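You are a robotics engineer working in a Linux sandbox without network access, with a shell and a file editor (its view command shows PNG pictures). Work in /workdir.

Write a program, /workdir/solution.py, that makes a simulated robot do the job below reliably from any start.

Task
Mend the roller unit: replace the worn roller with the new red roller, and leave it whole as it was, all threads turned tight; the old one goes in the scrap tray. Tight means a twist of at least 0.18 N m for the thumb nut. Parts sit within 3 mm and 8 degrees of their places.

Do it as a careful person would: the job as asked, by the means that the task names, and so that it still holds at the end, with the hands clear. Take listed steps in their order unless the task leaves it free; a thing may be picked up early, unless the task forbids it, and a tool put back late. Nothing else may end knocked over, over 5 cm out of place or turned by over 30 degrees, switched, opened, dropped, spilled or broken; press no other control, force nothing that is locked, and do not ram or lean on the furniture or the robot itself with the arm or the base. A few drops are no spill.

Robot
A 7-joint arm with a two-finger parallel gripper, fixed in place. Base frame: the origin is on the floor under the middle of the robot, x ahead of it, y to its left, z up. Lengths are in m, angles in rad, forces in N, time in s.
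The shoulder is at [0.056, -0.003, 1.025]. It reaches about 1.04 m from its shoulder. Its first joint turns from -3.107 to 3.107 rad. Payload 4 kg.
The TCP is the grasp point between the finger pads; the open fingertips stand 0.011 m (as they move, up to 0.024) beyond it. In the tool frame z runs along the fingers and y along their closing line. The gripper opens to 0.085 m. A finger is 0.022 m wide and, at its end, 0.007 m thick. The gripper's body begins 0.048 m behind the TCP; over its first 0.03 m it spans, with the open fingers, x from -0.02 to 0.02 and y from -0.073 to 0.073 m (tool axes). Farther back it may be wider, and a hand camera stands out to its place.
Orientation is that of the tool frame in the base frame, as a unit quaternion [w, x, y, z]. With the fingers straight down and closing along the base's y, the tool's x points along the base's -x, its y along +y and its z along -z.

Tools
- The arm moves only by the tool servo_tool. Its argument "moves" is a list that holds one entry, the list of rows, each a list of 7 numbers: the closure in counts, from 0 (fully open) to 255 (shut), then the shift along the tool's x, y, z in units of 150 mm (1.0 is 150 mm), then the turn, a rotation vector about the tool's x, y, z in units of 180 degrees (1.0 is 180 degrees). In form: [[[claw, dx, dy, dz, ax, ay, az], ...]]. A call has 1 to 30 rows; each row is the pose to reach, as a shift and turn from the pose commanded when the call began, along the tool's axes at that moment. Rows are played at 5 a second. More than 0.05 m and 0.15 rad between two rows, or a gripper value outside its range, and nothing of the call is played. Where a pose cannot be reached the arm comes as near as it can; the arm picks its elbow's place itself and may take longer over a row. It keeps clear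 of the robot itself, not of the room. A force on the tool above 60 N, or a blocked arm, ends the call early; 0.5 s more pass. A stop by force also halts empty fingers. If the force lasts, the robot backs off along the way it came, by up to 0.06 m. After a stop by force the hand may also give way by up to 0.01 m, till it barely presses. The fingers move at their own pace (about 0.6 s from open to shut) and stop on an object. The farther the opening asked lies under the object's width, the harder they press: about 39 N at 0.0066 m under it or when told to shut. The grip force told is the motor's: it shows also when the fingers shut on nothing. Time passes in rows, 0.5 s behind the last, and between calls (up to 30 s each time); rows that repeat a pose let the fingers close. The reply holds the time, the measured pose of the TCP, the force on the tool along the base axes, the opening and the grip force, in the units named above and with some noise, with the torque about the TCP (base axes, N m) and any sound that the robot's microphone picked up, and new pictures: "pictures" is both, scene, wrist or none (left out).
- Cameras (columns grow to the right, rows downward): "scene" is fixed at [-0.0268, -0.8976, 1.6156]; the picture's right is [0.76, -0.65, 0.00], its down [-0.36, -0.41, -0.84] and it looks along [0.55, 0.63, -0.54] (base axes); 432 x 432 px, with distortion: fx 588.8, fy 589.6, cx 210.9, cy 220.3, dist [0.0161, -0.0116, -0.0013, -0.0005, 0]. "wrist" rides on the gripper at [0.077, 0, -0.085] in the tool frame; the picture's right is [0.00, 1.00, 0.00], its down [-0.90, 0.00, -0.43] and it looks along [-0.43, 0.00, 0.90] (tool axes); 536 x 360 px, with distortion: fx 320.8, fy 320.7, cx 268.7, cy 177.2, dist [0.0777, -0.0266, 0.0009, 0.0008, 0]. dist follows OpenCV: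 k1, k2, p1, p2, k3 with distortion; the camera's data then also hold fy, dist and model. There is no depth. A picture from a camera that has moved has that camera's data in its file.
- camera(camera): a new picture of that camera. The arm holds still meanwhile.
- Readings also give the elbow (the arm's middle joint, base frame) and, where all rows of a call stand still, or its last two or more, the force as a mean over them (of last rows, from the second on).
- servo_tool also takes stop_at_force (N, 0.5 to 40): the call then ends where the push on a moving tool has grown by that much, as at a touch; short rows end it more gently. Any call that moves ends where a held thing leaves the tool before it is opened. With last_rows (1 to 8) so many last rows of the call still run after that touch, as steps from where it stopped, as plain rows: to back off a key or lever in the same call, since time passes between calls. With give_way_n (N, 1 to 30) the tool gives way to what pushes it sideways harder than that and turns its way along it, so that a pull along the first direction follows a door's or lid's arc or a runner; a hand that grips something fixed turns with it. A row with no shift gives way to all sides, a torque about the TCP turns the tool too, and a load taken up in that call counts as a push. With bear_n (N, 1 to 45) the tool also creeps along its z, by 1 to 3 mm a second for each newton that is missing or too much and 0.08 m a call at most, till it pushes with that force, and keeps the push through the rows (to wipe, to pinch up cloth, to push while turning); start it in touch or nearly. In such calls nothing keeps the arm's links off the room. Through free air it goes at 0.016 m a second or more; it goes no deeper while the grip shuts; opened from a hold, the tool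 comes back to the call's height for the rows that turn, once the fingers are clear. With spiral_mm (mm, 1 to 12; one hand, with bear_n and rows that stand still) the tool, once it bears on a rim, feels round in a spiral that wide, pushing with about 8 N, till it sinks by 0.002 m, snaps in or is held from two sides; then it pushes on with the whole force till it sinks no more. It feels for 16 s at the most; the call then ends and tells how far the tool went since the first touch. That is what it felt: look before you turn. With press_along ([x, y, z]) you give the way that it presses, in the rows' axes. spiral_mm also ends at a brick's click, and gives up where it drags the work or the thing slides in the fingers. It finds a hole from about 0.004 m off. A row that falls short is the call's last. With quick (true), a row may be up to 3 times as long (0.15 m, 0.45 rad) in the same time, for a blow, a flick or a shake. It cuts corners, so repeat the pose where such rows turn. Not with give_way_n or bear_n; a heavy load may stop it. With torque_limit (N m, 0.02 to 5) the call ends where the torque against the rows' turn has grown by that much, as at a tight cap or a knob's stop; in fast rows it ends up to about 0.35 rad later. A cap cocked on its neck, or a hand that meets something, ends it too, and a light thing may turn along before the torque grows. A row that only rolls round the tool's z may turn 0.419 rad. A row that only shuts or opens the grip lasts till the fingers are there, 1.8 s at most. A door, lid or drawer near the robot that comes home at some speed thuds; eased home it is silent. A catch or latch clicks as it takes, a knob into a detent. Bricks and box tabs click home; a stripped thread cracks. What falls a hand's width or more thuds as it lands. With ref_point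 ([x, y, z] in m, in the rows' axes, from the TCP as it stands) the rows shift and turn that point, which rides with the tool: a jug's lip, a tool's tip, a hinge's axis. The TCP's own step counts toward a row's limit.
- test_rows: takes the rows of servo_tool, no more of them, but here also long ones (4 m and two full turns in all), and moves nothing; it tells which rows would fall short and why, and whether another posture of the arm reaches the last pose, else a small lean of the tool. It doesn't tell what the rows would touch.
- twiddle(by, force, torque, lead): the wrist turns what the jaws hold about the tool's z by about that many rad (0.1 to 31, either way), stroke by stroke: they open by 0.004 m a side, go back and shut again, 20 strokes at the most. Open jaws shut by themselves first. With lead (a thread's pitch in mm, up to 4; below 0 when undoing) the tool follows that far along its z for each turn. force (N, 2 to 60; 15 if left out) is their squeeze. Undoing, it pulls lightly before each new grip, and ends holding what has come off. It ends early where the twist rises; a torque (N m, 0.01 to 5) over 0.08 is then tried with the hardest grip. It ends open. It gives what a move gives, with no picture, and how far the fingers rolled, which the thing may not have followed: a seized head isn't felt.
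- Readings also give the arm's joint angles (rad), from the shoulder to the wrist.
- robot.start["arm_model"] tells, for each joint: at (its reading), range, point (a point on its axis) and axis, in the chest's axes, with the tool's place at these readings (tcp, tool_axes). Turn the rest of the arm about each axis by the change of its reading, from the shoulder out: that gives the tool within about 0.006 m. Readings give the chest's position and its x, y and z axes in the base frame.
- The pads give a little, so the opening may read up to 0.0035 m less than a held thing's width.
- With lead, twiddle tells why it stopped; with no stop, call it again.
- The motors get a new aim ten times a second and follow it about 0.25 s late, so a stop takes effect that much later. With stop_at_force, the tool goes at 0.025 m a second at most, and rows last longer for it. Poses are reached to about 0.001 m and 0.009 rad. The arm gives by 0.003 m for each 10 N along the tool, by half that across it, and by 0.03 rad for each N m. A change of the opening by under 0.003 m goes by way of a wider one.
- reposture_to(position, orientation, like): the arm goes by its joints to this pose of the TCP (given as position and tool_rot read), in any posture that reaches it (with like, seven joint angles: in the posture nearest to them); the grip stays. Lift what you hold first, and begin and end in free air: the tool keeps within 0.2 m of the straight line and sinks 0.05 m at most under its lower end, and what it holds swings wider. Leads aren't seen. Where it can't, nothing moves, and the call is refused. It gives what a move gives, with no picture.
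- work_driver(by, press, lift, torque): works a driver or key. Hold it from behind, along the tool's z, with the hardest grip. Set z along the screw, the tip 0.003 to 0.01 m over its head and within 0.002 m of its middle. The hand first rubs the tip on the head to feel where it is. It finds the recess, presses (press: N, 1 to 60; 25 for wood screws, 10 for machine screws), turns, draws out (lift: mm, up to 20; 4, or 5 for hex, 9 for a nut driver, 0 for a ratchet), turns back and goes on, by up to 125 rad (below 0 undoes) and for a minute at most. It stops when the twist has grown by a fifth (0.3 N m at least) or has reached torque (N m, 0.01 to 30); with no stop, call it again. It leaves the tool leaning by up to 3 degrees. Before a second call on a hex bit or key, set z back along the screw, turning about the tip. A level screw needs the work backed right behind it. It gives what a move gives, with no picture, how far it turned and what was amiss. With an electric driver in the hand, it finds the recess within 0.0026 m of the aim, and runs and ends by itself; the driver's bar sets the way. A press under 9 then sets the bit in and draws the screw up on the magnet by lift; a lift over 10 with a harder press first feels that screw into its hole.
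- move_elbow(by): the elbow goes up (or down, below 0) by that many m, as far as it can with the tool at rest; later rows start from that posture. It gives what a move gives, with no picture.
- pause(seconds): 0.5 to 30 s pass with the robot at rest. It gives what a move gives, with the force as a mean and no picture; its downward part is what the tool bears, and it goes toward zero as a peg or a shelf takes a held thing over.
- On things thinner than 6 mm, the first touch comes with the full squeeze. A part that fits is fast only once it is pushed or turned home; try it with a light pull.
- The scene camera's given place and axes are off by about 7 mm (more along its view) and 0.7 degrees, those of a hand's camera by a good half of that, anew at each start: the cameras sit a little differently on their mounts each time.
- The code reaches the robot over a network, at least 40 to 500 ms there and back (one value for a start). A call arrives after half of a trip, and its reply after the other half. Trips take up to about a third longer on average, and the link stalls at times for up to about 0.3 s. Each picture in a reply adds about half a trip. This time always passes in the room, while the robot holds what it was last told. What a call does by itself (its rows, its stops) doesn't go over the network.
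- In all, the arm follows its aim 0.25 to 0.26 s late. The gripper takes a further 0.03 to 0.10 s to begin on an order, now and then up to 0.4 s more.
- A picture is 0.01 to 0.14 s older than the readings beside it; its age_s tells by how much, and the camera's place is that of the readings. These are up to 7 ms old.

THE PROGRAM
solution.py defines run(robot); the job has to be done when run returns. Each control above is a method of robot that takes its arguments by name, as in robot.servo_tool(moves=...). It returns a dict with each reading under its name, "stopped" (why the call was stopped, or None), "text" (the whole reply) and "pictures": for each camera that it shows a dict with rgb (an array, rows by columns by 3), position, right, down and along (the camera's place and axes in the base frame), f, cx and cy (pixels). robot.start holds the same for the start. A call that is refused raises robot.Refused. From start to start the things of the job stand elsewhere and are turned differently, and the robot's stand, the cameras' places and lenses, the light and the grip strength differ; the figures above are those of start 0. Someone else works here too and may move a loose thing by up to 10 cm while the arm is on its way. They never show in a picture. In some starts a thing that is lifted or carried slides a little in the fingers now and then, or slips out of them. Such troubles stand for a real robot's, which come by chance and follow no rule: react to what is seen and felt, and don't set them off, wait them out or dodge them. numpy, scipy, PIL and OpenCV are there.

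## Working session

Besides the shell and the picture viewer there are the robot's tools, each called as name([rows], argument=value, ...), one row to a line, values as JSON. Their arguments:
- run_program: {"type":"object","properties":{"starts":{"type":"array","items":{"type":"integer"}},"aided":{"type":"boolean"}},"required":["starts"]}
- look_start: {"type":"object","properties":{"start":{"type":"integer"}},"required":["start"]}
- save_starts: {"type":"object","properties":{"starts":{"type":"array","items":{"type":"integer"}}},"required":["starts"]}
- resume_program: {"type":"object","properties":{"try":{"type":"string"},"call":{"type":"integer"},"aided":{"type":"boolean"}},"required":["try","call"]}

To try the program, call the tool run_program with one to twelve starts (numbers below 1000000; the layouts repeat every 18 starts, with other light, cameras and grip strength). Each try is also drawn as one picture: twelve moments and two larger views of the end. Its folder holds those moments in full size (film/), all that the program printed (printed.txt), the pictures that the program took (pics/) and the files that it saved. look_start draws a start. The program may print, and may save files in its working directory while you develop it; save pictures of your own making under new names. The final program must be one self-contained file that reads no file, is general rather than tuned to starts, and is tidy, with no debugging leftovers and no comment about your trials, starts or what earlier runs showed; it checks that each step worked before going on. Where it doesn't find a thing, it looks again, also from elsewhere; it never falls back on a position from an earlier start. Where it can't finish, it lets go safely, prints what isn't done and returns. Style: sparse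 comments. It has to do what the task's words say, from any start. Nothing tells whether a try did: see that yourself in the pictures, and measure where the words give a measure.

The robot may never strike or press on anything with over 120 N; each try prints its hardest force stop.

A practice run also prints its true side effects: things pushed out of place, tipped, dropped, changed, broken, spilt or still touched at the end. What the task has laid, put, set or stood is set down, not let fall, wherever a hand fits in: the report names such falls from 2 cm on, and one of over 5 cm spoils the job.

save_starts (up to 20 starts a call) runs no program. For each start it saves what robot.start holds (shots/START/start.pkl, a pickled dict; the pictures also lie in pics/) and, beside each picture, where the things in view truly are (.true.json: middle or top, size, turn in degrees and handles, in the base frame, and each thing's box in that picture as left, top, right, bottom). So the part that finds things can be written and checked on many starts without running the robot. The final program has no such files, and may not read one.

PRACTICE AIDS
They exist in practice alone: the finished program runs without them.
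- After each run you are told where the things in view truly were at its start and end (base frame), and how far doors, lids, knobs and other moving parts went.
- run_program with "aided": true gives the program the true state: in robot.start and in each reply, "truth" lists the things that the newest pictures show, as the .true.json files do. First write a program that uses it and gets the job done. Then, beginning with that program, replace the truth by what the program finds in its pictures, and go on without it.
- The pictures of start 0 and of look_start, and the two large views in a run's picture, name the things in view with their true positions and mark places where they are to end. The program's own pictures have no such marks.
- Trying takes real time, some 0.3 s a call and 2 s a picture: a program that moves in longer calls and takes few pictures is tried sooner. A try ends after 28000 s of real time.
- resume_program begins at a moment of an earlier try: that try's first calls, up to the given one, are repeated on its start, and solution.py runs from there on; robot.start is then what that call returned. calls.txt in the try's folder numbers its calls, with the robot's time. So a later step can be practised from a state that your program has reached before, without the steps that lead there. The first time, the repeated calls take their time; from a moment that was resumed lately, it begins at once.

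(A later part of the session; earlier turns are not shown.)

```bash
cd /workdir; cat dev/src/2_parts.py
```

```text
# ---------------------------------------------------------------- the parts
# An outline gives the edges that an eye sees, as rows of point and tangent. It is
# in the part's frame: origin in the middle of the foot, x along the length.

def circle(radius, z, x=0.0, y=0.0):
    a = np.linspace(0, 2 * PI, max(12, int(2 * PI * radius / 0.0012)), endpoint=False)
    c, s = np.cos(a), np.sin(a)
    return np.c_[x + radius * c, y + radius * s, z + 0 * a, -s, c, 0 * a]


def line(a, b, step=0.003):
    a, b = vec(*a), vec(*b)
    n = max(2, int(norm(b - a) / step))
    return np.c_[a + np.outer((np.arange(n) + 0.5) / n, b - a), np.tile((b - a) / norm(b - a), (n, 1))]


def silhouette(corners, eye):
    """The edges of a box at which a face that the eye sees meets one that it does not."""
    corners, edges = np.array(corners), []
    facing = np.array([eye < corners[0], eye > corners[1]])
    for axis, i, j in product(np.flatnonzero(corners[1] - corners[0] > 0.008), (0, 1), (0, 1)):
        u, v = (axis + 1) % 3, (axis + 2) % 3
        if facing[i, u] != facing[j, v]:
            ends = corners.copy()
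            ends[:, u], ends[:, v] = corners[i, u], corners[j, v]
            edges.append(line(*ends, 0.0015 if axis else 0.003))
    return np.vstack(edges)


def unhidden(edges, blocks, eye):
    edges = np.vstack(edges)
    return edges[~np.any([Box(ORIGIN, *corners).hides(eye, edges[:, :3]) for corners in blocks], axis=0)]


def tube(radius, rings, low, high, eye):
    edges = []
    for z, facing in ((high, eye[2] > high), (low, eye[2] < low)):
        rim = circle(radius, z)
        edges += [rim, *(circle(r, z) for r in rings)] if facing else [rim[rim[:, :2] @ eye[:2] > radius ** 2]]
    distance = norm(eye[:2])
    if distance > 1.5 * radius:
        for side in (-1, 1):
            a = np.arctan2(eye[1], eye[0]) + side * np.arccos(radius / distance)
            x, y = radius * np.cos(a), radius * np.sin(a)
            edges.append(line((x, y, low), (x, y, high), 0.0018))
    return np.vstack(edges)


def nut_outline(eye):
    if eye[2] > 0:
        return tube(0.0135, [0.0033], 0.005, 0.017, eye)
    return np.vstack([tube(0.0135, [], 0.005, 0.017, eye), circle(HUB, 0), circle(0.0033, 0)])


def sleeve_outline(eye):
    bevel = circle(0.0068, 0.014)
    facing = (bevel[:, :2] @ eye[:2] > 0) & (eye[2] > 0.05)
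    return np.vstack([tube(0.008, [0.0033], 0.0012, 0.0133, eye), bevel[facing]])


def collar_outline(eye):
    return tube(0.009, [0.0047], 0.0012, 0.0083, eye)


def roller_outline(eye):
    return tube(0.0158, [0.0075, 0.0046], 0, 0.05, eye)


def guard_outline(eye):
    flange, handle = GUARD.blocks
    edges = [silhouette(flange, eye), *(circle(0.0036, 0.004 * (eye[2] > 0), x) for x in STUDS)]
    if eye[2] > 1.5 * abs(eye[1]):
        # From above, only the bevelled ends of the handle stand out from the flange.
        ends = [(x, 0.02) for side in (-1, 1) for x in side * (vec(0.0373, 0.0403) if side * eye[0] > 0.04 else vec(0.039))]
        edges += [line((x, -0.006, z), (x, 0.006, z), 0.0015) for x, z in ends]
    else:
        rim = silhouette(((-0.0395, -0.0075, 0.004), (0.0395, 0.0075, 0.0195)), eye)
        edges.append(rim[rim[:, 2] > 0.006])
    return unhidden(edges, [flange, block(0.036, 0.006, 0.018)], eye)


def plate_outline(eye):
    flange, face = silhouette(PLATE.blocks[0], eye), 0.005 * (eye[2] > 0)
    lips = [line((-0.05, y, 0.0165), (0.05, y, 0.0165)) for y in (-0.028, 0.028)]
    holes = [circle(0.0046, face, x) for x in SHAFTS] + [circle(0.0036, face, x) for x in STUDS]
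    return unhidden([flange[(np.abs(flange[:, 0]) > 0.06) | (eye[2] < 0)], *lips, *holes], PLATE.blocks, eye)


def guard_crest(eye):
    return silhouette(((-0.039, -0.006, 0.0195), (0.039, 0.006, 0.0195)), eye)


def plate_crest(eye):
    return np.vstack([line((-0.05, y, 0.0165), (0.05, y, 0.0165)) for y in (-0.025, 0.025)])


def tray_outline(eye):
    rim = silhouette(((-0.07, -0.055, 0.038), (0.07, 0.055, 0.038)), eye)
    return rim[(np.abs(rim[:, 0]) < 0.06) | (np.abs(rim[:, 1]) < 0.045)]


def unit_outline(eye):
    """The whole unit: guard, tops of the nuts, and the washers of the base."""
    guard = silhouette(((-0.102, -0.017, 0.105), (0.102, 0.017, 0.109)), eye)
    nuts = [circle(r, 0.126, x) for r, x in product((0.0135, 0.0032), STUDS)]
    washers = [circle(0.0077, 0.007, x, y) for x, y in product((-0.118, 0.118), (-0.026, 0.026))]
    return np.vstack([guard[np.abs(guard[:, 0]) < 0.068], *nuts, unhidden(washers, [block(0.105, 0.031, 0.126)], eye)])


@dataclass(eq=False)
class Part:
    name: str
    colour: str
    outline: Callable
    size: tuple             # half length, half width, height
    middle: float           # height of the middle of its bulk
    width: float = 0.0      # where it is gripped
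    tips: float = 0.0       # fingertips above its foot when it is gripped
    seat: float = 0.0       # its foot above the bench when it is fitted
    station: float = 0.0    # its place along the unit
    berth: tuple = ()       # where it best waits, in the unit's frame
    blocks: tuple = ()
    crest: Callable = None  # the outline of what tells its top from its underside
    pose: Pose = None
    lost: bool = False

    @property
    def round(self):
        return self.size[0] == self.size[1]

    @property
    def is_nut(self):
        return self.outline is nut_outline

    @property
    def upright(self):
        return self.pose.R[2, 2] > 0.99

    def on_side(self, pose):
        _, y, z = np.abs(pose.R[2])
        return z < (0.7 if self.round else y)

    def boxes(self, pose):
        return [Box(pose, *corners) for corners in self.blocks or [block(*self.size)]]

    def points(self, pose):
        return np.vstack([box.points(0.01) for box in self.boxes(pose)])

    def underside(self, pose):
        return self.points(pose)[:, 2].min()

    def settled(self, pose, level):
        """The rest that it tips into from this pose."""
        x, y, z = pose.R[:, 2]
        heading, tip = pose.heading, 0 if z > 0 or (self.round and not self.is_nut) else PI
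        if self.on_side(pose):
            heading, tip = np.arctan2(x, -y), PI / 2
        return self.rested(spin(heading) @ turn([tip, 0, 0]), pose.out(UP * self.middle), level)

    def rested(self, axes, middle=np.zeros(3), level=0.0):
        pose = Pose(middle - axes[:, 2] * self.middle, axes)
        return pose.shifted(UP * (level - self.underside(pose)))

    def contour(self, margin):
        """Points around the level section through its middle, this far outside of it."""
        x, y = self.size[0] + margin, self.size[1] + margin
        if self.round:
            return circle(x, 0)[::2, :3]
        corners = [(x, y, 0), (-x, y, 0), (-x, -y, 0), (x, -y, 0)]
        return np.vstack([line(corners[k - 1], corners[k], 0.012)[:, :3] for k in range(4)])

    def rests(self):
        """The ways it can rest: its axes, and the height of its middle."""
        if not self.round:
            return [(np.eye(3), self.middle)]
        sides = np.arange(0, 2 * PI if self.is_nut else PI, PI / 16)
        rests = [(np.eye(3), self.middle)] + [(spin(a) @ turn([PI / 2, 0, 0]), self.size[0]) for a in sides]
        return rests + [(turn([PI, 0, 0]), self.size[2] - self.middle)] * self.is_nut


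STUDS, STUD_TOP = (0.088, -0.088), 0.119
SHAFTS, SHAFT_TOP = (0.044, 0.0, -0.044), 0.094
THREAD_PITCH, THREAD_LENGTH = 0.001, 0.0065
BASE = block(0.129, 0.038, 0.007)
FRAME = [BASE, block(0.102, 0.028, 0.026),
         *(block(0.007, 0.007, 0.013, x, y) for x, y in product((-0.118, 0.118), (-0.026, 0.026))),
         *(block(0.006, 0.006, 0.086, x) for x in STUDS), *(block(0.003, 0.003, STUD_TOP, x) for x in STUDS),
         *(block(0.004, 0.004, SHAFT_TOP, x) for x in SHAFTS)]
HUB = 0.008             # the radius of a thumb nut's hub
TRAY_FLOOR = 0.004

NUT = Part("thumb nut", "black", nut_outline, (0.0135, 0.0135, 0.017), 0.011, 0.027, 0.0045, 0.109)
SLEEVE = Part("spacer sleeve", "grey", sleeve_outline, (0.008, 0.008, 0.014), 0.007, 0.016, 0.0025, 0.091)
COLLAR = Part("thrust collar", "blue", collar_outline, (0.009, 0.009, 0.009), 0.0045, 0.018, 0.002, 0.076)
ROLLER = Part("red roller", "red", roller_outline, (0.016, 0.016, 0.05), 0.025, 0.032, 0.027, 0.026)
GUARD = Part("finger guard", "yellow", guard_outline, (0.102, 0.017, 0.02), 0.003, 0.016, 0.0065, 0.105,
             blocks=(block(0.102, 0.017, 0.004), block(0.04, 0.008, 0.02)), crest=guard_crest)
PLATE = Part("top plate", "grey", plate_outline, (0.102, 0.028, 0.017), 0.004, 0.056, 0.0025, 0.086,
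             blocks=(block(0.102, 0.028, 0.005), *(block(0.05, 0.0015, 0.017, 0, y) for y in (-0.0265, 0.0265))),
             crest=plate_crest)
TRAY = Part("scrap tray", "grey", tray_outline, (0.07, 0.055, 0.038), 0.019,
            blocks=(block(0.067, 0.052, TRAY_FLOOR), *(block(0.002, 0.055, 0.038, x) for x in (-0.068, 0.068)),
                    *(block(0.07, 0.002, 0.038, 0, y) for y in (-0.053, 0.053))))


@dataclass
class Grasp:
    pose: Pose
    width: float
    opening: float
    depth: float = 0.006    # from the fingertips back to where the part is pinched
    room: float = 0.0

    @classmethod
    def of(cls, part, pose, yaw, pitch=0.0, width=None, spare=0.014, higher=0.0, at=None):
        """The fingers close level. An upright part has its usual hold; at is another one, in its own frame."""
        width = width or part.width
        axes, slant = tool_axes(yaw, pitch), abs(np.sin(pitch))
        if at is None and pose.R[2, 2] > 0.99:
            ahead, depth = 0.0, 0.006
            pinch = pose.p + UP * (part.tips + higher + 0.011 * slant + depth * np.cos(pitch))
        else:
            pinch = pose.out(UP * part.middle if at is None else at)
            height = pinch[2] - part.underside(pose)
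            if part.round and not part.on_side(pose):
                pinch[2] += part.size[2] / 2 - height
                height = part.size[2] / 2
            ahead = -0.002 * np.sign(pitch)
            deepest = 0.014 if part.round else 0.009 + width / 2 * abs(pose.R[2, 1])
            depth = min(deepest, (height - 0.0015 - higher - (0.011 - abs(ahead)) * slant) / np.cos(pitch))
        return cls(Pose(pinch - axes @ vec(ahead, 0, fingertip(width) - depth), axes),
                   width, min(width + spare, WIDEST), depth)

    @property
    def pinch(self):
        return self.pose.out(UP * (fingertip(self.width) - self.depth))

    def moved(self, pinch, pitch):
        axes = tool_axes(yaw_of(self.pose.R), pitch)
        return replace(self, pose=Pose(pinch - axes[:, 2] * (fingertip(self.width) - self.depth), axes))

    def points(self):
        return self.pose.out(hand_points(round(self.opening, 3)))

    def is_like(self, other):
        return norm(self.pose.p - other.pose.p) < 0.01 and norm(rotvec_of(self.pose.R.T @ other.pose.R)) < 0.2


SLIDING = (0.003, 0.003, 1e-5, 1e-5, 1e-5, 0.1)
TUMBLING = (0.004, 0.004, 0.004, 0.15, 0.04, 0.04)


def evidence(view, part, pose, blockers=()):
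    """Edge support for a part in this pose, less where its colour is missing. Loose parts come with blockers."""
    loose = part.round and len(blockers) > 0
    if loose and any(box.distance(pose.out(UP * part.middle)) < 0.3 * min(part.size) for box in blockers):
        return 0.0
    upright = pose.R[2, 2] > 0.9
    inside = part.contour(-0.003) + UP * (part.size[2] if part.round and upright else part.middle)
    score = min(1.0, float(view.share(part.colour, pose.out(inside))) / 0.4)
    if part.is_nut and abs(pose.R[2, 2]) > 0.9:
        top = Pose(pose.p + UP * part.size[2] * upright, np.eye(3))
        hub_shows = view.align(lambda eye: circle(HUB, 0), top, lattice(0.003, 0.0004))[0] > 0.48
        score *= 0.35 if hub_shows == upright else 1.0
    return score * view.support(part.outline, pose, blockers, all_round=loose)


def sightings(view, part, places, step, blockers=()):
    """Poses in which the picture shows a part resting at about one of the places, the likeliest first."""
    inside, outside, guesses = part.contour(-0.7 * min(step, 0.004)), part.contour(step), []
    for height in {height for _, height in part.rests()}:
        middles = places + UP * height
        middles = middles[view.share(part.colour, middles[:, None] + lattice(0.008, 0.004)) > 0.2]
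        middles = middles[view.sees(middles, blockers)]
        if part.round:
            middles = middles[view.share(part.colour, middles[:, None] + inside) > 0.3]
            guesses += [(0, middle, axes) for middle in middles for axes, h in part.rests() if h == height]
            continue
        for axes in map(spin, np.arange(0, PI, step / part.size[0])):
            merit = view.share(part.colour, middles[:, None] + inside @ axes.T)
            good = np.flatnonzero(merit > 0.6)
            merit = merit[good] - 0.6 * view.share(part.colour, middles[good, None] + outside @ axes.T)
            guesses += [(m, middles[k], axes) for m, k in zip(merit, good) if m > 0.5]
    if not part.round:
        guesses = sorted(guesses, key=lambda guess: -guess[0])[:24]
    pixel = (view.cam.p[2] - places[0, 2]) / view.focal[0] if guesses else 1.0
    shifts = lattice(step * (0.72 if part.round else 1.3), 1.5 * pixel)
    turns = (0.0,) if part.round else np.linspace(-0.5, 0.5, 5) * step / part.size[0]
    rough = [view.align(part.outline, Pose(middle - axes[:, 2] * part.middle, axes), shifts, turns)
             for _, middle, axes in guesses]
    found = []
    for score, pose in sorted(rough, key=lambda item: -item[0]):
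        if score < 0.25 or len(found) == 8:
            break
        if all(norm(pose.p - other.p) > 0.006 or pose.R[:, 2] @ other.R[:, 2] < 0.7 for _, other in found):
            pose = fit([view], part.outline, pose, SLIDING, blockers=blockers)
            found.append((evidence(view, part, pose, blockers), pose))
    return sorted(found, key=lambda item: -item[0])


def tumbled(views, part, near, obstacles):
    """Evidence for a long part in any attitude near this place on the bench, and its likeliest pose."""
    x, y, _ = part.size
    rim = np.vstack([line((-x, s * y, 0), (x, s * y, 0), 0.028) for s in (-1, 1)]
                    + [line((s * x, -y, 0), (s * x, y, 0), 0.6 * y) for s in (-1, 1)])
    core = rim[:14, :3] * (1, 0.3, 0)
    obstacles = [box for box in obstacles if box.plan_distance(near) < 0.3]

    def clearance(points):
        return np.min([points[..., 2] - near[2], *(box.distance(points) for box in obstacles)], axis=0)

    def merit(states, blur=None):
        """A state is the middle of the flange, and its roll, slope and heading."""
        axes = Rotation.from_euler("xyz", states[:, 3:]).as_matrix().transpose(0, 2, 1)
        inside = states[:, None, :3] + core @ axes
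        score = np.mean([view.share(part.colour, inside) for view in views], axis=0)
        if blur:
            score *= np.mean([view.nearness(states[:, None, :3] + rim[:, :3] @ axes, rim[:, 3:] @ axes, blur)
                              for view in views], axis=0)
            score *= 1 + 60 * np.clip(clearance(inside).min(1), -0.01, 0)
        return score

    random = np.random.default_rng(0)
    states = random.uniform(-1, 1, (120000, 6)) * (0.15, 0.15, 1, PI / 2, 0.9, PI / 2)
    states[:, 4] *= random.random(len(states)) ** 3
    states[:, 2] = np.abs(x * np.sin(states[:, 4])) + 0.003 + 0.13 * np.abs(states[:, 2]) ** 2.5
    states[:, :3] += near
    states = states[np.argsort(-merit(states))[:20000]]
    for step, blur in enumerate(np.geomspace(12, 2, 14)):
        states = states[np.argsort(-merit(states, blur))[:max(60, int(500 * 0.75 ** step))]]
        steps = random.normal(0, blur, (len(states), 24, 6)) * (0.0008, 0.0008, 0.0008, 0.03, 0.008, 0.008)
        steps *= random.random(steps.shape) < 0.5
        tries = np.concatenate([states[:, None], states[:, None] + steps], axis=1)
        states = tries[np.arange(len(tries)), merit(tries.reshape(-1, 6), blur).reshape(-1, 25).argmax(1)]
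    flanges, found = [], []
    for state in states[np.argsort(-merit(states, 2))]:
        flange = Pose(state[:3], Rotation.from_euler("xyz", state[3:]).as_matrix())
        if all(norm(flange.p - other.p) > 0.008 or abs(flange.R[:, 2] @ other.R[:, 2]) < 0.97 for other in flanges):
            flanges.append(flange)
    for flange in flanges[:5]:
        pair = [fit(views, part.outline, flange * Pose(-axes[:, 2] * 0.0025, axes), TUMBLING, flange.R, obstacles,
                    (5, 3, 2, 1.5)) for axes in (np.eye(3), turn([PI, 0, 0]))]
        up = max(pair, key=lambda pose: pose.R[2, 2])
        crest_shows = np.mean([view.support(part.crest, up, obstacles) for view in views]) > 0.7
        for pose in pair:
            score = np.mean([evidence(view, part, pose, obstacles) for view in views])
            score *= 0.8 if up.R[2, 2] > 0.85 and crest_shows != (pose is up) else 1.0
            # It neither floats nor sinks into anything.
            amiss = max(clearance(part.points(pose)).min() - 0.003, -clearance(pose.out(core + UP * 0.002)).min(), 0)
            found.append((score * (1 - 30 * min(amiss, 0.01)), pose))
    score, pose = max(found, key=lambda item: item[0])
    return score, Pose(pose.p, pose.R @ spin(PI * (pose.R[2, 1] < 0)))
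```

```bash
cd /workdir; cat dev/src/3_arm.py dev/src/4_bench.py
```

```text
# ---------------------------------------------------------------- the arm

SHUT = 0.0
SWING = 1.9     # how far the wrist turns either way from its middle with the elbow at rest


class Arm:
    """Moves are paths of states: position, unwrapped yaw, and tilt from the vertical."""

    def __init__(self, robot):
        self.robot = robot
        model = robot.start["arm_model"]
        shoulder, elbow, wrist = np.array(model["point"])[1::2]
        self.shoulder = shoulder + robot.start["chest position"]
        self.upper_arm, self.forearm = norm(elbow - shoulder), norm(wrist - elbow)
        self.reach = self.upper_arm + self.forearm - 0.008
        self.hand_length = norm(wrist - model["tcp"])
        self.holding = 0.0
        self.read(robot.start)
        self.opening = self.gap
        self.eye = self.pose.inverse() * camera_pose(robot.start["pictures"]["wrist"])

    def read(self, reply):
        w, x, y, z = reply["tool_rot"]
        self.reply, self.gap = reply, reply["finger_gap"]
        self.pose = self.aim = Pose(vec(*reply["position"]), Rotation.from_quat([x, y, z, w]).as_matrix())
        self.now = self.state(self.pose, reply["joint angles"][6])
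        if self.holding and (self.gap < 0.4 * self.holding or "left the tool" in str(reply.get("stopped"))):
            self.holding = 0.0
            raise Slip("it slipped out of the fingers")
        return reply.get("stopped")

    def middle_yaw(self, position):
        x, y, _ = position - self.shoulder
        return PI + np.arctan2(y, x)

    def state(self, pose, wrist=0.0):
        near = self.middle_yaw(pose.p) + wrist
        yaw = near + wrap(yaw_of(pose.R) - near)
        return np.r_[pose.p, yaw, rotvec_of(tool_axes(yaw).T @ pose.R)]

    @staticmethod
    def pose_of(state):
        return Pose(state[:3], tool_axes(state[3]) @ turn(state[4:]))

    def wrist(self, pose):
        return pose.out(-UP * self.hand_length) - self.shoulder

    def reaches(self, pose, spare=0.0):
        """Whether the pose is within the joints' ranges with the elbow up, by this angle at least."""
        wrist = self.wrist(pose)
        span = norm(wrist)
        if not 0.26 + 0.2 * spare < span <= self.reach - 0.1 * spare or wrist[0] < 0.1:
            return False
        across = vec(-wrist[1], wrist[0], 0) / norm(wrist[:2])
        droop = np.arccos((self.forearm ** 2 + span ** 2 - self.upper_arm ** 2) / (2 * self.forearm * span))
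        forearm = turn(across * droop) @ wrist / span
        hinge = np.cross(forearm, pose.R[:, 2])
        hinge /= norm(hinge) + 1e-9
        angles = np.arccos(np.clip([hinge @ across, forearm @ pose.R[:, 2], -hinge @ pose.R[:, 1]], -1, 1))
        return bool((angles + spare < (1.4, 2.0, 2.75)).all())

    def works_at(self, pose, spare=0.0):
        return self.reaches(pose, spare) and self.reaches(pose.shifted(UP * 0.06), spare)

    def leaned(self, pose):
        """The pose, with the fingers pointing outwards as far as it takes to reach it."""
        axis = spin(self.middle_yaw(pose.p))[:, 1]
        for angle in np.arange(0, 0.8, 0.01):
            lean = Pose(pose.p, turn(axis * angle) @ pose.R)
            if norm(self.wrist(lean)) <= self.reach:
                break
        return lean

    def play(self, steps, **options):
        """Each step is a shift and a turn from the last aim."""
        claw = float(np.clip(255 * (1 - self.opening / WIDEST), 0, 255))
        rows = [[claw, *map(float, shift / 0.15), *map(float, angles / PI)] for shift, angles in steps]
        aim = self.aim * Pose(steps[-1][0], turn(steps[-1][1]))
        stopped = self.read(self.robot.servo_tool(moves=[rows], **options))
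        # The arm misses each aim a little differently, so the aim is followed rather than read.
        miss = aim.inverse() * self.pose
        if not stopped and "bear_n" not in options and norm(miss.p) < 0.003 and norm(rotvec_of(miss.R)) < 0.02:
            trust = 0.4 * np.any(steps)
            self.aim = aim * Pose(trust * miss.p, turn(trust * rotvec_of(miss.R)))
        return stopped

    def stay(self, count=1, **options):
        return self.play([(np.zeros(3), np.zeros(3))] * count, **options)

    def follow(self, states, step=0.025, **options):
        """Returns why the arm stopped early, if it did."""
        path = [self.pose]
        for a, b in zip([self.now, *states], states):
            count = np.ceil(max(1, norm(b[:3] - a[:3]) / step, norm(b[3:] - a[3:]) / 0.12))
            for state in np.linspace(a, b, int(count) + 1)[1:]:
                pose = self.leaned(self.pose_of(state))
                path += path[-1].way_to(pose, 0.125)
        for first in range(1, len(path), 24):
            poses = path[first:first + 24]
            steps = [self.aim.inverse() * pose for pose in poses]
            stopped = self.play([(s.p, rotvec_of(s.R)) for s in steps], **options)
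            if stopped:
                return stopped
            if norm(self.pose.p - poses[-1].p) > 0.008 or norm(rotvec_of(self.pose.R.T @ poses[-1].R)) > 0.03:
                raise Mishap("the arm falls short")
        return None

    def feel(self, goal, force, step=0.002):
        """Move till the goal or a touch; True at a touch."""
        return bool(self.follow([self.state(goal, self.now[3] - self.middle_yaw(goal.p))], step, stop_at_force=force))

    def rise(self, height):
        self.feel(self.pose.shifted(UP * height), 20, 0.005)

    def settle(self, goal):
        for _ in range(3):
            if norm(self.pose.p - goal.p) < 0.0008 and norm(rotvec_of(self.pose.R.T @ goal.R)) < 0.008:
                return
            if self.follow([self.state(goal)], 0.01):
                raise Mishap("the hand met something")

    def fingers(self, opening):
        self.holding = 0.0
        if opening != self.opening:
            self.opening = opening
            self.stay(2)

    def roll(self, yaw, opening, rise=0.0, **options):
        """Set the fingers, then turn them to this yaw about their own axis."""
        shares = np.linspace(0, 1, 2 + int(abs(yaw - self.now[3]) / 0.41))[int(opening == self.opening):]
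        self.opening = opening
        return self.play([(-UP * rise * k, UP * (self.now[3] - yaw) * k) for k in shares], **options)

    def look(self):
        self.stay(pictures="wrist")
        return View(self.reply["pictures"]["wrist"], self.pose, self.gap, self.eye)

    def unfold(self, position):
        """Take up the working posture: elbow up, with the wrist free to turn either way."""
        x, y, z, w = Rotation.from_matrix(tool_axes(PI / 2)).as_quat()
        self.read(self.robot.reposture_to(position=list(position), orientation=[float(q) for q in (w, x, y, z)],
                                          like=[0.0, 0.3, 0.0, 1.3, 0.0, 1.5, -1.57]))

    def twiddle(self, **options):
        stopped = self.read(self.robot.twiddle(**options))
        self.opening = self.gap
        return stopped


# ---------------------------------------------------------------- the bench

class Bench:
    """What stands where. Ground never seen as bare bench counts as a steep, high obstacle."""

    CELL = 0.004

    def __init__(self, level):
        self.level = level
        self.unit = None
        self.parts = []
        self.fixed = []
        self.cells = np.stack(np.meshgrid(np.arange(0.1, 1.2, self.CELL), np.arange(-0.8, 0.8, self.CELL), [0.0],
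                                          indexing="ij"), -1)[:, :, 0]
        self.inland = np.full(self.cells.shape[:2], -1.0, np.float32)

    def chart(self, views):
        points = self.cells + UP * self.level
        bare = np.max([sample(view.colour["bench"], view.project(points)) for view in views], axis=0) > 0.9
        for box in self.obstacles():
            bare |= box.plan_distance(points) < 0.025
        bare = cv2.medianBlur(bare.astype(np.uint8), 5)
        self.inland = self.CELL * (cv2.distanceTransform(1 - bare, cv2.DIST_L2, 5)
                                   - cv2.distanceTransform(bare, cv2.DIST_L2, 5))

    def bare_around(self, points):
        """How far the known bench reaches around each point; below 0 off it."""
        return -sample(self.inland, (points[..., 1::-1] - self.cells[0, 0, 1::-1]) / self.CELL)

    def obstacles(self, without=None):
        placed = [part for part in self.parts if part is not without and part.pose and not part.lost]
        return self.fixed + [box for part in placed for box in part.boxes(part.pose)]

    def headroom(self, points, margin, obstacles):
        """The least height of the points above whatever stands within the margin of them."""
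        ground = self.level + np.clip(4 * (margin - self.bare_around(points)), 0, 0.29)
        for box in obstacles:
            near = (points[..., 2] < box.top + 0.05) & (norm((points - box.pose.p)[..., :2]) < norm(box.half) + margin)
            near[near] = box.plan_distance(points[near]) < margin
            ground[near] = np.maximum(ground[near], box.top)
        return (points[..., 2] - ground).min(-1)

    def places(self, part, near, radius, step):
        """Where the part could rest: on the bench, or on any broad flat top."""
        obstacles = self.obstacles(part)
        grid = lattice(radius, step) + vec(near[0], near[1], self.level)
        places = [grid[self.bare_around(grid) > -0.01]]
        for box in obstacles:
            if part.round and box.half[0] > 0.05 and box.half[1] > 0.015:
                places.append(grid[box.plan_distance(grid) < 0] + UP * (box.top - self.level))
        places = np.vstack(places)
        for box in obstacles:
            places = places[box.distance(places + UP * 0.003) > 0.002]
        return places

    def seat(self, part):
        return self.unit * Pose(vec(part.station, 0, part.seat), np.eye(3))
```

```bash
cd /workdir; sed -n 1,400p dev/src/5_job.py
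```

```text
# ---------------------------------------------------------------- the job

BENCH_HEIGHT = 0.74     # a first guess; the bench is then felt
ATTEMPTS = 12
FOUND = 0.45            # evidence for a loose part
SEATED = 0.3            # evidence for a part on its studs, which hide some of it
TIGHT = 0.3             # N m; the task asks for 0.18 at least
PITCHES = (np.radians(-35), np.radians(55))     # as far as the hand leans near the bench
SWUNG = np.radians(120)


class Job:
    def __init__(self, robot):
        self.arm = Arm(robot)
        self.bench = Bench(BENCH_HEIGHT)
        self.nuts = [replace(NUT, name=f"{side} thumb nut", station=x, berth=(1.6 * x, 0.185))
                     for side, x in zip(("left", "right"), STUDS)]
        self.sleeves = [replace(SLEEVE, name=f"{side} spacer sleeve", station=x, berth=(1.55 * x, 0.125))
                        for side, x in zip(("left", "right"), STUDS)]
        self.guard = replace(GUARD, berth=(0.0, 0.21))
        self.plate = replace(PLATE, berth=(0.0, 0.13))
        self.collar = replace(COLLAR, berth=(-0.14, 0.075))
        self.worn = replace(ROLLER, name="worn roller", colour="brown", berth=(0.0, 0.13))
        self.new = replace(ROLLER, berth=(0.0, 0.13))
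        self.tray = replace(TRAY)
        self.bench.parts = [*self.nuts, *self.sleeves, self.guard, self.plate, self.collar,
                            self.worn, self.new, self.tray]
        self.carried, self.grip = None, None
        self.failed_grasps = []

    def steps(self):
        def strip(part):
            return f"take off the {part.name}", lambda: self.transfer(part, self.is_aside, self.park)

        def refit(part):
            return f"fit the {part.name}", lambda: self.transfer(part, self.is_seated, self.insert)

        def tighten(nut):
            return f"tighten the {nut.name}", lambda: self.tighten(nut)

        def discard():
            self.transfer(self.worn, self.is_in_tray, self.scrap)

        return [("find the unit, the tray and the red roller", self.survey),
                *map(strip, [*self.nuts, self.guard, *self.sleeves, self.plate]),
                ("tell which roller is worn", self.find_worn), strip(self.collar),
                ("put the worn roller in the scrap tray", discard),
                *map(refit, [self.new, self.collar, self.plate, *self.sleeves[::-1], self.guard, *self.nuts[::-1]]),
                *map(tighten, self.nuts),
                ("check the finished unit", self.inspect), ("check the scrap tray", discard)]

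    # ------------------------------------------------------------ getting about

    @property
    def held(self):
        return self.carried if self.arm.holding else None

    def hand_and_load(self):
        points = hand_points(max(self.arm.gap, self.arm.opening))
        return np.vstack([points, self.held.points(self.grip)]) if self.held else points

    def travel(self, goal):
        """Go to the goal, or as low over it as is safe, clearing everything on the way."""
        arm, bench = self.arm, self.bench
        start, end = arm.now, arm.state(goal)
        count = int(max(1, norm(end[:2] - start[:2]) / 0.02, norm(end[3:] - start[3:]) / 0.11)) + 2
        states, body = np.linspace(start, end, count), self.hand_and_load()
        points = np.array([arm.leaned(arm.pose_of(state)).out(body) for state in states])
        room = np.minimum(bench.headroom(points, 0.018, bench.obstacles(self.held)) - 0.008,
                          points[..., 2].min(1) - bench.level - 0.058)
        heights = states[:, 2] + np.maximum(-room, 0)
        lowest = heights[-1]
        heights = np.max([heights, np.r_[heights[1:], 0], np.r_[0, heights[:-1]]], axis=0)
        states[:, 2] = np.minimum(np.maximum.accumulate(heights), np.maximum.accumulate(heights[::-1])[::-1])
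        if arm.follow([*states, np.r_[end[:2], lowest, end[3:]]], 0.022 if self.held else 0.03):
            arm.rise(0.02)
            raise Mishap("the hand met something on its way")

    def view_from(self, position, yaw):
        self.travel(Pose(position, tool_axes(yaw)))
        return self.arm.look()

    def view_of_unit(self, x, y, z, turned=0.0):
        return self.view_from(self.bench.unit.out([x, y, z]), self.bench.unit.heading + turned)

    def lower(self, goal, slack):
        """Sink towards the goal, slowly for the last of the slack. True if something is touched."""
        if self.arm.pose.p[2] > goal.p[2] + slack + 0.004 and self.arm.feel(goal.shifted(UP * slack), 4, 0.004):
            return True
        return self.arm.feel(goal, 3, 0.0015)

    # ------------------------------------------------------------ the survey

    def survey(self):
        arm, bench = self.arm, self.bench
        arm.fingers(WIDEST)
        arm.unfold((0.52, 0.0, bench.level + 0.38))
        views = []
        for x, yaw in ((0.55, PI / 2), (0.66, 1.5 * PI)):
            for y in np.linspace(0.3, -0.42, 5) * np.sin(yaw):
                arm.follow([arm.state(Pose(vec(x, y, bench.level + 0.38), tool_axes(yaw)))], 0.035)
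                views.append(arm.look())
            if self.find_unit(views) and self.find_loose(self.tray, views):
                break
        else:
            raise Trouble("the roller unit or the scrap tray is not to be seen")
        self.find_loose(self.new, views)
        bench.chart(views)
        self.feel_bench()
        views += self.calibrate(views)
        for part in (self.tray, self.new):
            self.find_loose(part, views)
        bench.chart(views)
        if not self.new.pose:
            self.new.pose, self.new.lost = bench.unit, True
            self.locate(self.new)

    def on_bare_bench(self, view, part, pose):
        """Tells a thing on the bench from its picture on the leaflet."""
        return view.share("bench", pose.out(part.contour(0.02))) > 0.4

    def find_unit(self, views):
        bench, found = self.bench, []
        footprint = replace(GUARD, size=(0.129, 0.04, 0))
        for view in views:
            below = vec(*view.cam.p[:2], bench.level + GUARD.seat)
            for _, pose in sightings(view, self.guard, below + lattice(0.4, 0.004), 0.004)[:3]:
                rough = Pose(pose.p - UP * GUARD.seat, spin(pose.heading % PI))
                score, unit = view.align(unit_outline, rough, lattice(0.012, 0.001), np.linspace(-0.03, 0.03, 5))
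                if score > 0.4 and self.on_bare_bench(view, footprint, unit):
                    found.append((score * view.sees(unit.out(footprint.contour(0))).mean(), unit))
        if found:
            self.place_unit(max(found, key=lambda item: item[0])[1])
        return bool(found)

    def place_unit(self, unit):
        bench = self.bench
        bench.unit = unit
        bench.fixed = [Box(unit, *corners) for corners in FRAME + [block(0.012, 0.012, 0.085, x) for x in SHAFTS]]
        for part in (*self.nuts, *self.sleeves, self.guard, self.plate):
            part.pose = bench.seat(part)

    def find_loose(self, part, views):
        step, found = 0.008, []
        for view in views:
            places = self.bench.places(part, view.cam.p, 0.45, step)
            places = places[places[:, 2] < self.bench.level + 0.001]
            for score, pose in sightings(view, part, places, step, self.bench.obstacles(part))[:3]:
                if score > FOUND and self.on_bare_bench(view, part, pose):
                    found.append((score * view.sees(pose.out(part.contour(0))).mean(), pose))
        if found:
            part.pose = max(found, key=lambda item: item[0])[1]
        return bool(found)

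    def feel_bench(self):
        arm, bench = self.arm, self.bench
        axes = tool_axes(bench.unit.heading)
        probe = Pose(UP * fingertip(0), axes)
        goal = probe.shifted(self.free_spot(self.sleeves[0], [(ORIGIN, [Grasp(probe, 0.0, 0.03)])])[0])
        arm.fingers(SHUT)
        self.travel(goal)
        if not self.lower(goal.shifted(-UP * 0.015), 0.025):
            raise Trouble("the bench is not where it seemed to be")
        arm.stay(8, bear_n=3)
        bench.level = arm.pose.p[2] - fingertip(0)
        arm.rise(0.06)
        arm.fingers(WIDEST)

    def calibrate(self, earlier):
        """Views from all round give the unit's place and the error of the camera's mount."""
        bench = self.bench
        unit = Pose(vec(*bench.unit.p[:2], bench.level), bench.unit.R)
        views = [self.view_of_unit(*place) for place in ((-0.05, 0, 0.2), (0.088, 0, 0.165), (0, 0.02, 0.19, PI / 2),
                                                         (-0.088, 0, 0.165, PI), (0.05, 0, 0.2, PI))]
        mount = np.zeros(6)
        for _ in range(2):
            seen = [view.align(unit_outline, unit, lattice(0.016, 0.0006), np.linspace(-0.03, 0.03, 7))[1]
                    for view in views]
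            slopes = np.vstack([np.c_[np.eye(2), -view.cam.R[:2]] for view in views] + [0.1 * np.eye(5)[2:]])
            shifts = np.concatenate([(pose.p - unit.p)[:2] for pose in seen] + [np.zeros(3)])
            solved = np.linalg.lstsq(slopes, shifts, rcond=None)[0]
            mount[:3] += solved[2:]
            unit = Pose(unit.p + vec(*solved[:2], 0), spin(np.median([pose.heading for pose in seen])))
            unit = fit(views, unit_outline, unit, (0.01, 0.01, 0.0003, 1e-6, 1e-6, 0.03),
                       reaches=(6, 4, 2.5, 1.5, 1.5), mount=mount)
            if min(view.support(unit_outline, unit) for view in views) > 0.7:
                break
        else:
            raise Trouble("the views of the unit do not agree")
        self.arm.eye *= Pose(mount[:3], turn(mount[3:]))
        for view in earlier:
            view.correct(mount)
        bench.level = unit.p[2]
        self.place_unit(unit)
        return views

    def find_worn(self):
        bench = self.bench
        self.arm.fingers(WIDEST)
        for place in ((0.02, 0, 0.17), (-0.02, 0, 0.17, PI), (0, 0.02, 0.17, PI / 2)):
            view = self.view_of_unit(*place)
            rim = circle(0.0135, self.worn.seat + self.worn.size[2])[:, :3]
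            brown = [view.share("brown", bench.unit.out(rim + vec(x, 0, 0))) for x in SHAFTS]
            if max(brown) > 0.5 and max(brown) - sorted(brown)[1] > 0.25:
                break
        else:
            raise Trouble("no roller looks worn")
        station = SHAFTS[int(np.argmax(brown))]
        del bench.fixed[len(FRAME) + SHAFTS.index(station)]
        self.worn.station = self.new.station = self.collar.station = station
        self.worn.pose, self.collar.pose = bench.seat(self.worn), bench.seat(self.collar)

    # ------------------------------------------------------------ finding a part

    def over_seat(self, part, within=0.003):
        seat = self.bench.seat(part)
        return part.upright and norm((part.pose.p - seat.p)[:2]) < within and part.pose.p[2] > seat.p[2] - 0.004

    def is_seated(self, part):
        return self.over_seat(part) and part.pose.p[2] < self.bench.seat(part).p[2] + 0.0015

    def is_aside(self, part):
        away = Box(self.bench.unit, *BASE).plan_distance(part.points(part.pose)).min()
        return part.upright and away > 0.02 and part.pose.p[2] < self.bench.level + 0.002

    def is_in_tray(self, part):
        return (np.abs(self.tray.pose.into(part.pose.out(UP * part.middle))) < vec(0.06, 0.045, 0.035)).all()

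    def locate(self, part):
        """Bring the part's pose up to date."""
        if part.round or not part.lost:
            if self.over_seat(part, 0.03) and self.see_on_studs(part):
                return
            if not part.lost and not self.over_seat(part) and self.see_loose(part, part.pose):
                return
        part.lost = True
        self.arm.fingers(WIDEST)
        spots = vec(*part.pose.p[:2], self.bench.level) + lattice(0.8, 0.15)
        search = self.search_small if part.round else self.search_long
        for k, spot in enumerate(spots):
            if (k == 0 or self.bench.bare_around(spot) > 0) and search(part, spot, k):
                return
        raise Trouble(f"the {part.name} is not to be found")

    def lookouts(self, spot, height, turns):
        for turned in turns:
            for back in (0.0, 0.05, 0.1):
                towards_robot = spin(self.arm.middle_yaw(spot))[:, 0]
                goal = Pose(spot + UP * height + back * towards_robot, tool_axes(self.bench.unit.heading + turned))
                if self.arm.reaches(self.arm.leaned(goal)):
                    self.arm.fingers(WIDEST)
                    self.travel(self.arm.leaned(goal))
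                    yield self.arm.look()
                    break

    def search_small(self, part, spot, count):
        for view in self.lookouts(spot, 0.2, (PI * (count % 2),) if count else (0, PI / 2, PI)):
            places = self.bench.places(part, spot, 0.3, 0.008)
            for score, pose in sightings(view, part, places, 0.008, self.bench.obstacles(part))[:2]:
                if score > 0.75 * FOUND and self.see_loose(part, pose):
                    return True
        return False

    def search_long(self, part, spot, count):
        bench = self.bench
        for _ in range(3):
            views = list(self.lookouts(spot, 0.22, (0, PI / 2, PI)[::-1 if count % 2 else 1]))
            score, pose = tumbled(views, part, spot, bench.obstacles(part)) if len(views) > 1 else (0.0, None)
            if score < 0.75 * FOUND:
                return False
            off, spot = norm((pose.p - spot)[:2]), vec(*pose.p[:2], bench.level)
            if score > 0.8 or (score > 0.55 and off < 0.04):
                if abs(pose.R[2, 2]) > 0.999:
                    underside = pose.p[2] - part.settled(pose, 0.0).p[2]
                    pose = part.settled(pose, bench.level if underside < bench.level + 0.003 else underside)
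                part.pose, part.lost = pose, False
                return not self.over_seat(part) or self.see_on_studs(part)
            count += 1
        return False

    def see_on_studs(self, part):
        """Look whether the part sits on its studs, at its seat or anywhere above it."""
        seat = self.bench.seat(part)
        rises = np.outer(np.arange(0, self.stud_top(part) - part.seat + 0.002, 0.0005), UP)
        self.arm.fingers(part.width + 0.014)
        for turned in (0, PI):
            self.travel(Grasp.of(part, seat, seat.heading + turned).pose.shifted(UP * 0.035))
            view = self.arm.look()
            rough = [view.align(part.outline, seat.shifted(shift), rises) for shift in lattice(0.0008, 0.0007)]
            pose = max(rough, key=lambda item: item[0] - 3 * (item[1].p[2] - seat.p[2]))[1]
            pose = fit([view], part.outline, Pose(vec(*seat.p[:2], pose.p[2]), seat.R),
                       (0.0002, 0.0002, 0.002, 1e-5, 1e-5, 0.003))
            if evidence(view, part, pose) > SEATED:
                # Play on the studs looks like a small change of height.
                part.pose, part.lost = pose if part.is_nut or pose.p[2] > seat.p[2] + 0.0035 else seat, False
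                return True
        return False

    def stud_top(self, part):
        return SHAFT_TOP if part.round and part.station in SHAFTS else STUD_TOP

    def see_loose(self, part, guess):
        """Look closely at the place where a loose part is thought to be."""
        bench, obstacles = self.bench, self.bench.obstacles(part)
        for last in (False, False, True):
            grasp = self.choose_grasp(part, guess)
            if grasp is None:
                return False
            self.arm.fingers(max(grasp.opening, 0.04))
            self.travel(grasp.pose.shifted(UP * 0.03))
            view = self.arm.look()
            pose = view.align(part.outline, guess, lattice(0.005, 0.0006), blockers=obstacles)[1]
            pose = fit([view], part.outline, pose, SLIDING, blockers=obstacles)
            found = [(evidence(view, part, pose, obstacles), pose)]
            if found[0][0] < 0.65 or part.lost:
                step = 0.008 if part.round else 0.004
                found += sightings(view, part, bench.places(part, guess.p, 0.025, step), step, obstacles)
            score, pose = max(found, key=lambda item: item[0])
            if score < (FOUND if part.round else 0.55):
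                return False
            if (norm(pose.p - guess.p) < 0.008 and pose.R[:, 2] @ guess.R[:, 2] > 0.95) or (last and score > 0.55):
                part.pose, part.lost = pose, False
                return True
            guess = pose
        return False

    # ------------------------------------------------------------ picking up

    def ways_to_grip(self, part, pose):
        """Each as drawback, yaw, pitch, width and hold."""
        heading = self.bench.unit.heading
        if part.round and part.on_side(pose):
            across, along = part.width, part.size[2]
            return [(0.2 * (k % 2 == 0) + 2 * abs(askew), pose.heading + k * PI / 2 + askew, 0.0,
                     (across if k % 2 else along) + (along if k % 2 else across) * abs(np.sin(askew)), None)
                    for k, askew in product(range(4), (0, -0.3, 0.3))]
        if part.round:
            return [(0.05 * abs(a), heading + a, 0.0, part.width, None) for a in np.arange(-12, 12) * PI / 12]
        half_width, thickness = part.blocks[0][1][1:]
        if pose.R[2, 2] > 0.99:
            holds = [(0.0, part.width, None)]
        elif part.on_side(pose):
            # The upper edge of the flange, beside the handle or the lips.
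            width = thickness + 0.016 * abs(pose.R[2, 2])
            holds = [(5 * abs(x), width, vec(x, half_width - 0.005, thickness / 2)) for x in (-0.066, 0.066, -0.08, 0.08)]
        else:
            holds = [(5 * abs(x), 2 * half_width, vec(x, 0, thickness / 2)) for x in (0, -0.035, 0.035, -0.07, 0.07)]
        slope = np.arcsin(pose.R[2, 0])
        return [(drawback + 0.05 * abs(wrap(pose.heading + a - heading)), pose.heading + a, -slope * np.cos(a), width, at)
                for (drawback, width, at), a in product(holds, (0, PI))]

    def choose_grasp(self, part, pose):
        """The plainest grasp that keeps clear of the neighbours, else the one that comes nearest to it."""
        obstacles = self.bench.obstacles(part)
        # Drawback, margin round the hand, spare opening, and how much higher than usual.
        squeezes = ((0, 0.008, 0.014, 0), (0.3, 0.003, 0.011, 0), (0.8, 0.001, 0.006, 0), (1.6, 0.001, 0.006, 0.003))
        options = product(self.ways_to_grip(part, pose), squeezes, np.arange(-5, 8) * 0.12)
        best = None
        for (_, yaw, pitch, width, at), (_, margin, spare, higher), lean in sorted(
                options, key=lambda option: option[0][0] + option[1][0] + 2 * abs(option[2])):
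            grasp = Grasp.of(part, pose, yaw, np.clip(pitch + lean, -1, 1), width, spare, higher, at)
            if self.arm.works_at(grasp.pose) and not any(map(grasp.is_like, self.failed_grasps)):
                grasp.room = self.bench.headroom(grasp.points(), margin, obstacles)
                if grasp.room > 0:
                    return grasp
                if best is None or grasp.room > best.room:
                    best = grasp
        return best

    def close_on(self, grasp):
        arm = self.arm
        arm.fingers(grasp.opening)
        if norm((arm.pose.p - grasp.pose.p)[:2]) > 0.004 or norm(rotvec_of(arm.pose.R.T @ grasp.pose.R)) > 0.05:
            self.travel(grasp.pose)
        self.failed_grasps.append(grasp)
        if arm.feel(grasp.pose.shifted(UP * 0.001), 6, 0.004):
            arm.rise(0.03)
            raise Mishap("the fingers met something on the way down")
        arm.settle(grasp.pose)
        arm.fingers(SHUT)
        if arm.gap < 0.5 * grasp.width:
            arm.fingers(grasp.opening)
            raise Mishap("the fingers did not close on it")
        self.failed_grasps.clear()

    def take_hold(self, part, grasp):
        """Note how the part sits in the fingers, which square it up as they shut."""
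        axes, closing = part.pose.R, grasp.pose.R[:, 1]
        if not part.on_side(part.pose):
            axes = axes @ spin(np.sign(axes[2, 2]) * (yaw_of(grasp.pose.R) - part.pose.heading))
        face = max([*axes.T, *-axes.T], key=lambda axis: axis @ closing)
        pin = np.cross(face, closing)
        axes = turn(pin / np.sinc(np.arcsin(norm(pin)) / PI)) @ axes
        pivot = part.pose.out(UP * part.middle) if part.round else grasp.pinch
        part.pose = Pose(pivot - axes @ part.pose.into(pivot), axes)
        self.carried, self.grip = part, grasp.pose.inverse() * part.pose
        self.grip.p += (grasp.pose.p - self.arm.pose.p) @ grasp.pose.R * vec(1, 0, 1)
        self.arm.holding = self.arm.gap

    def pick(self, part):
```

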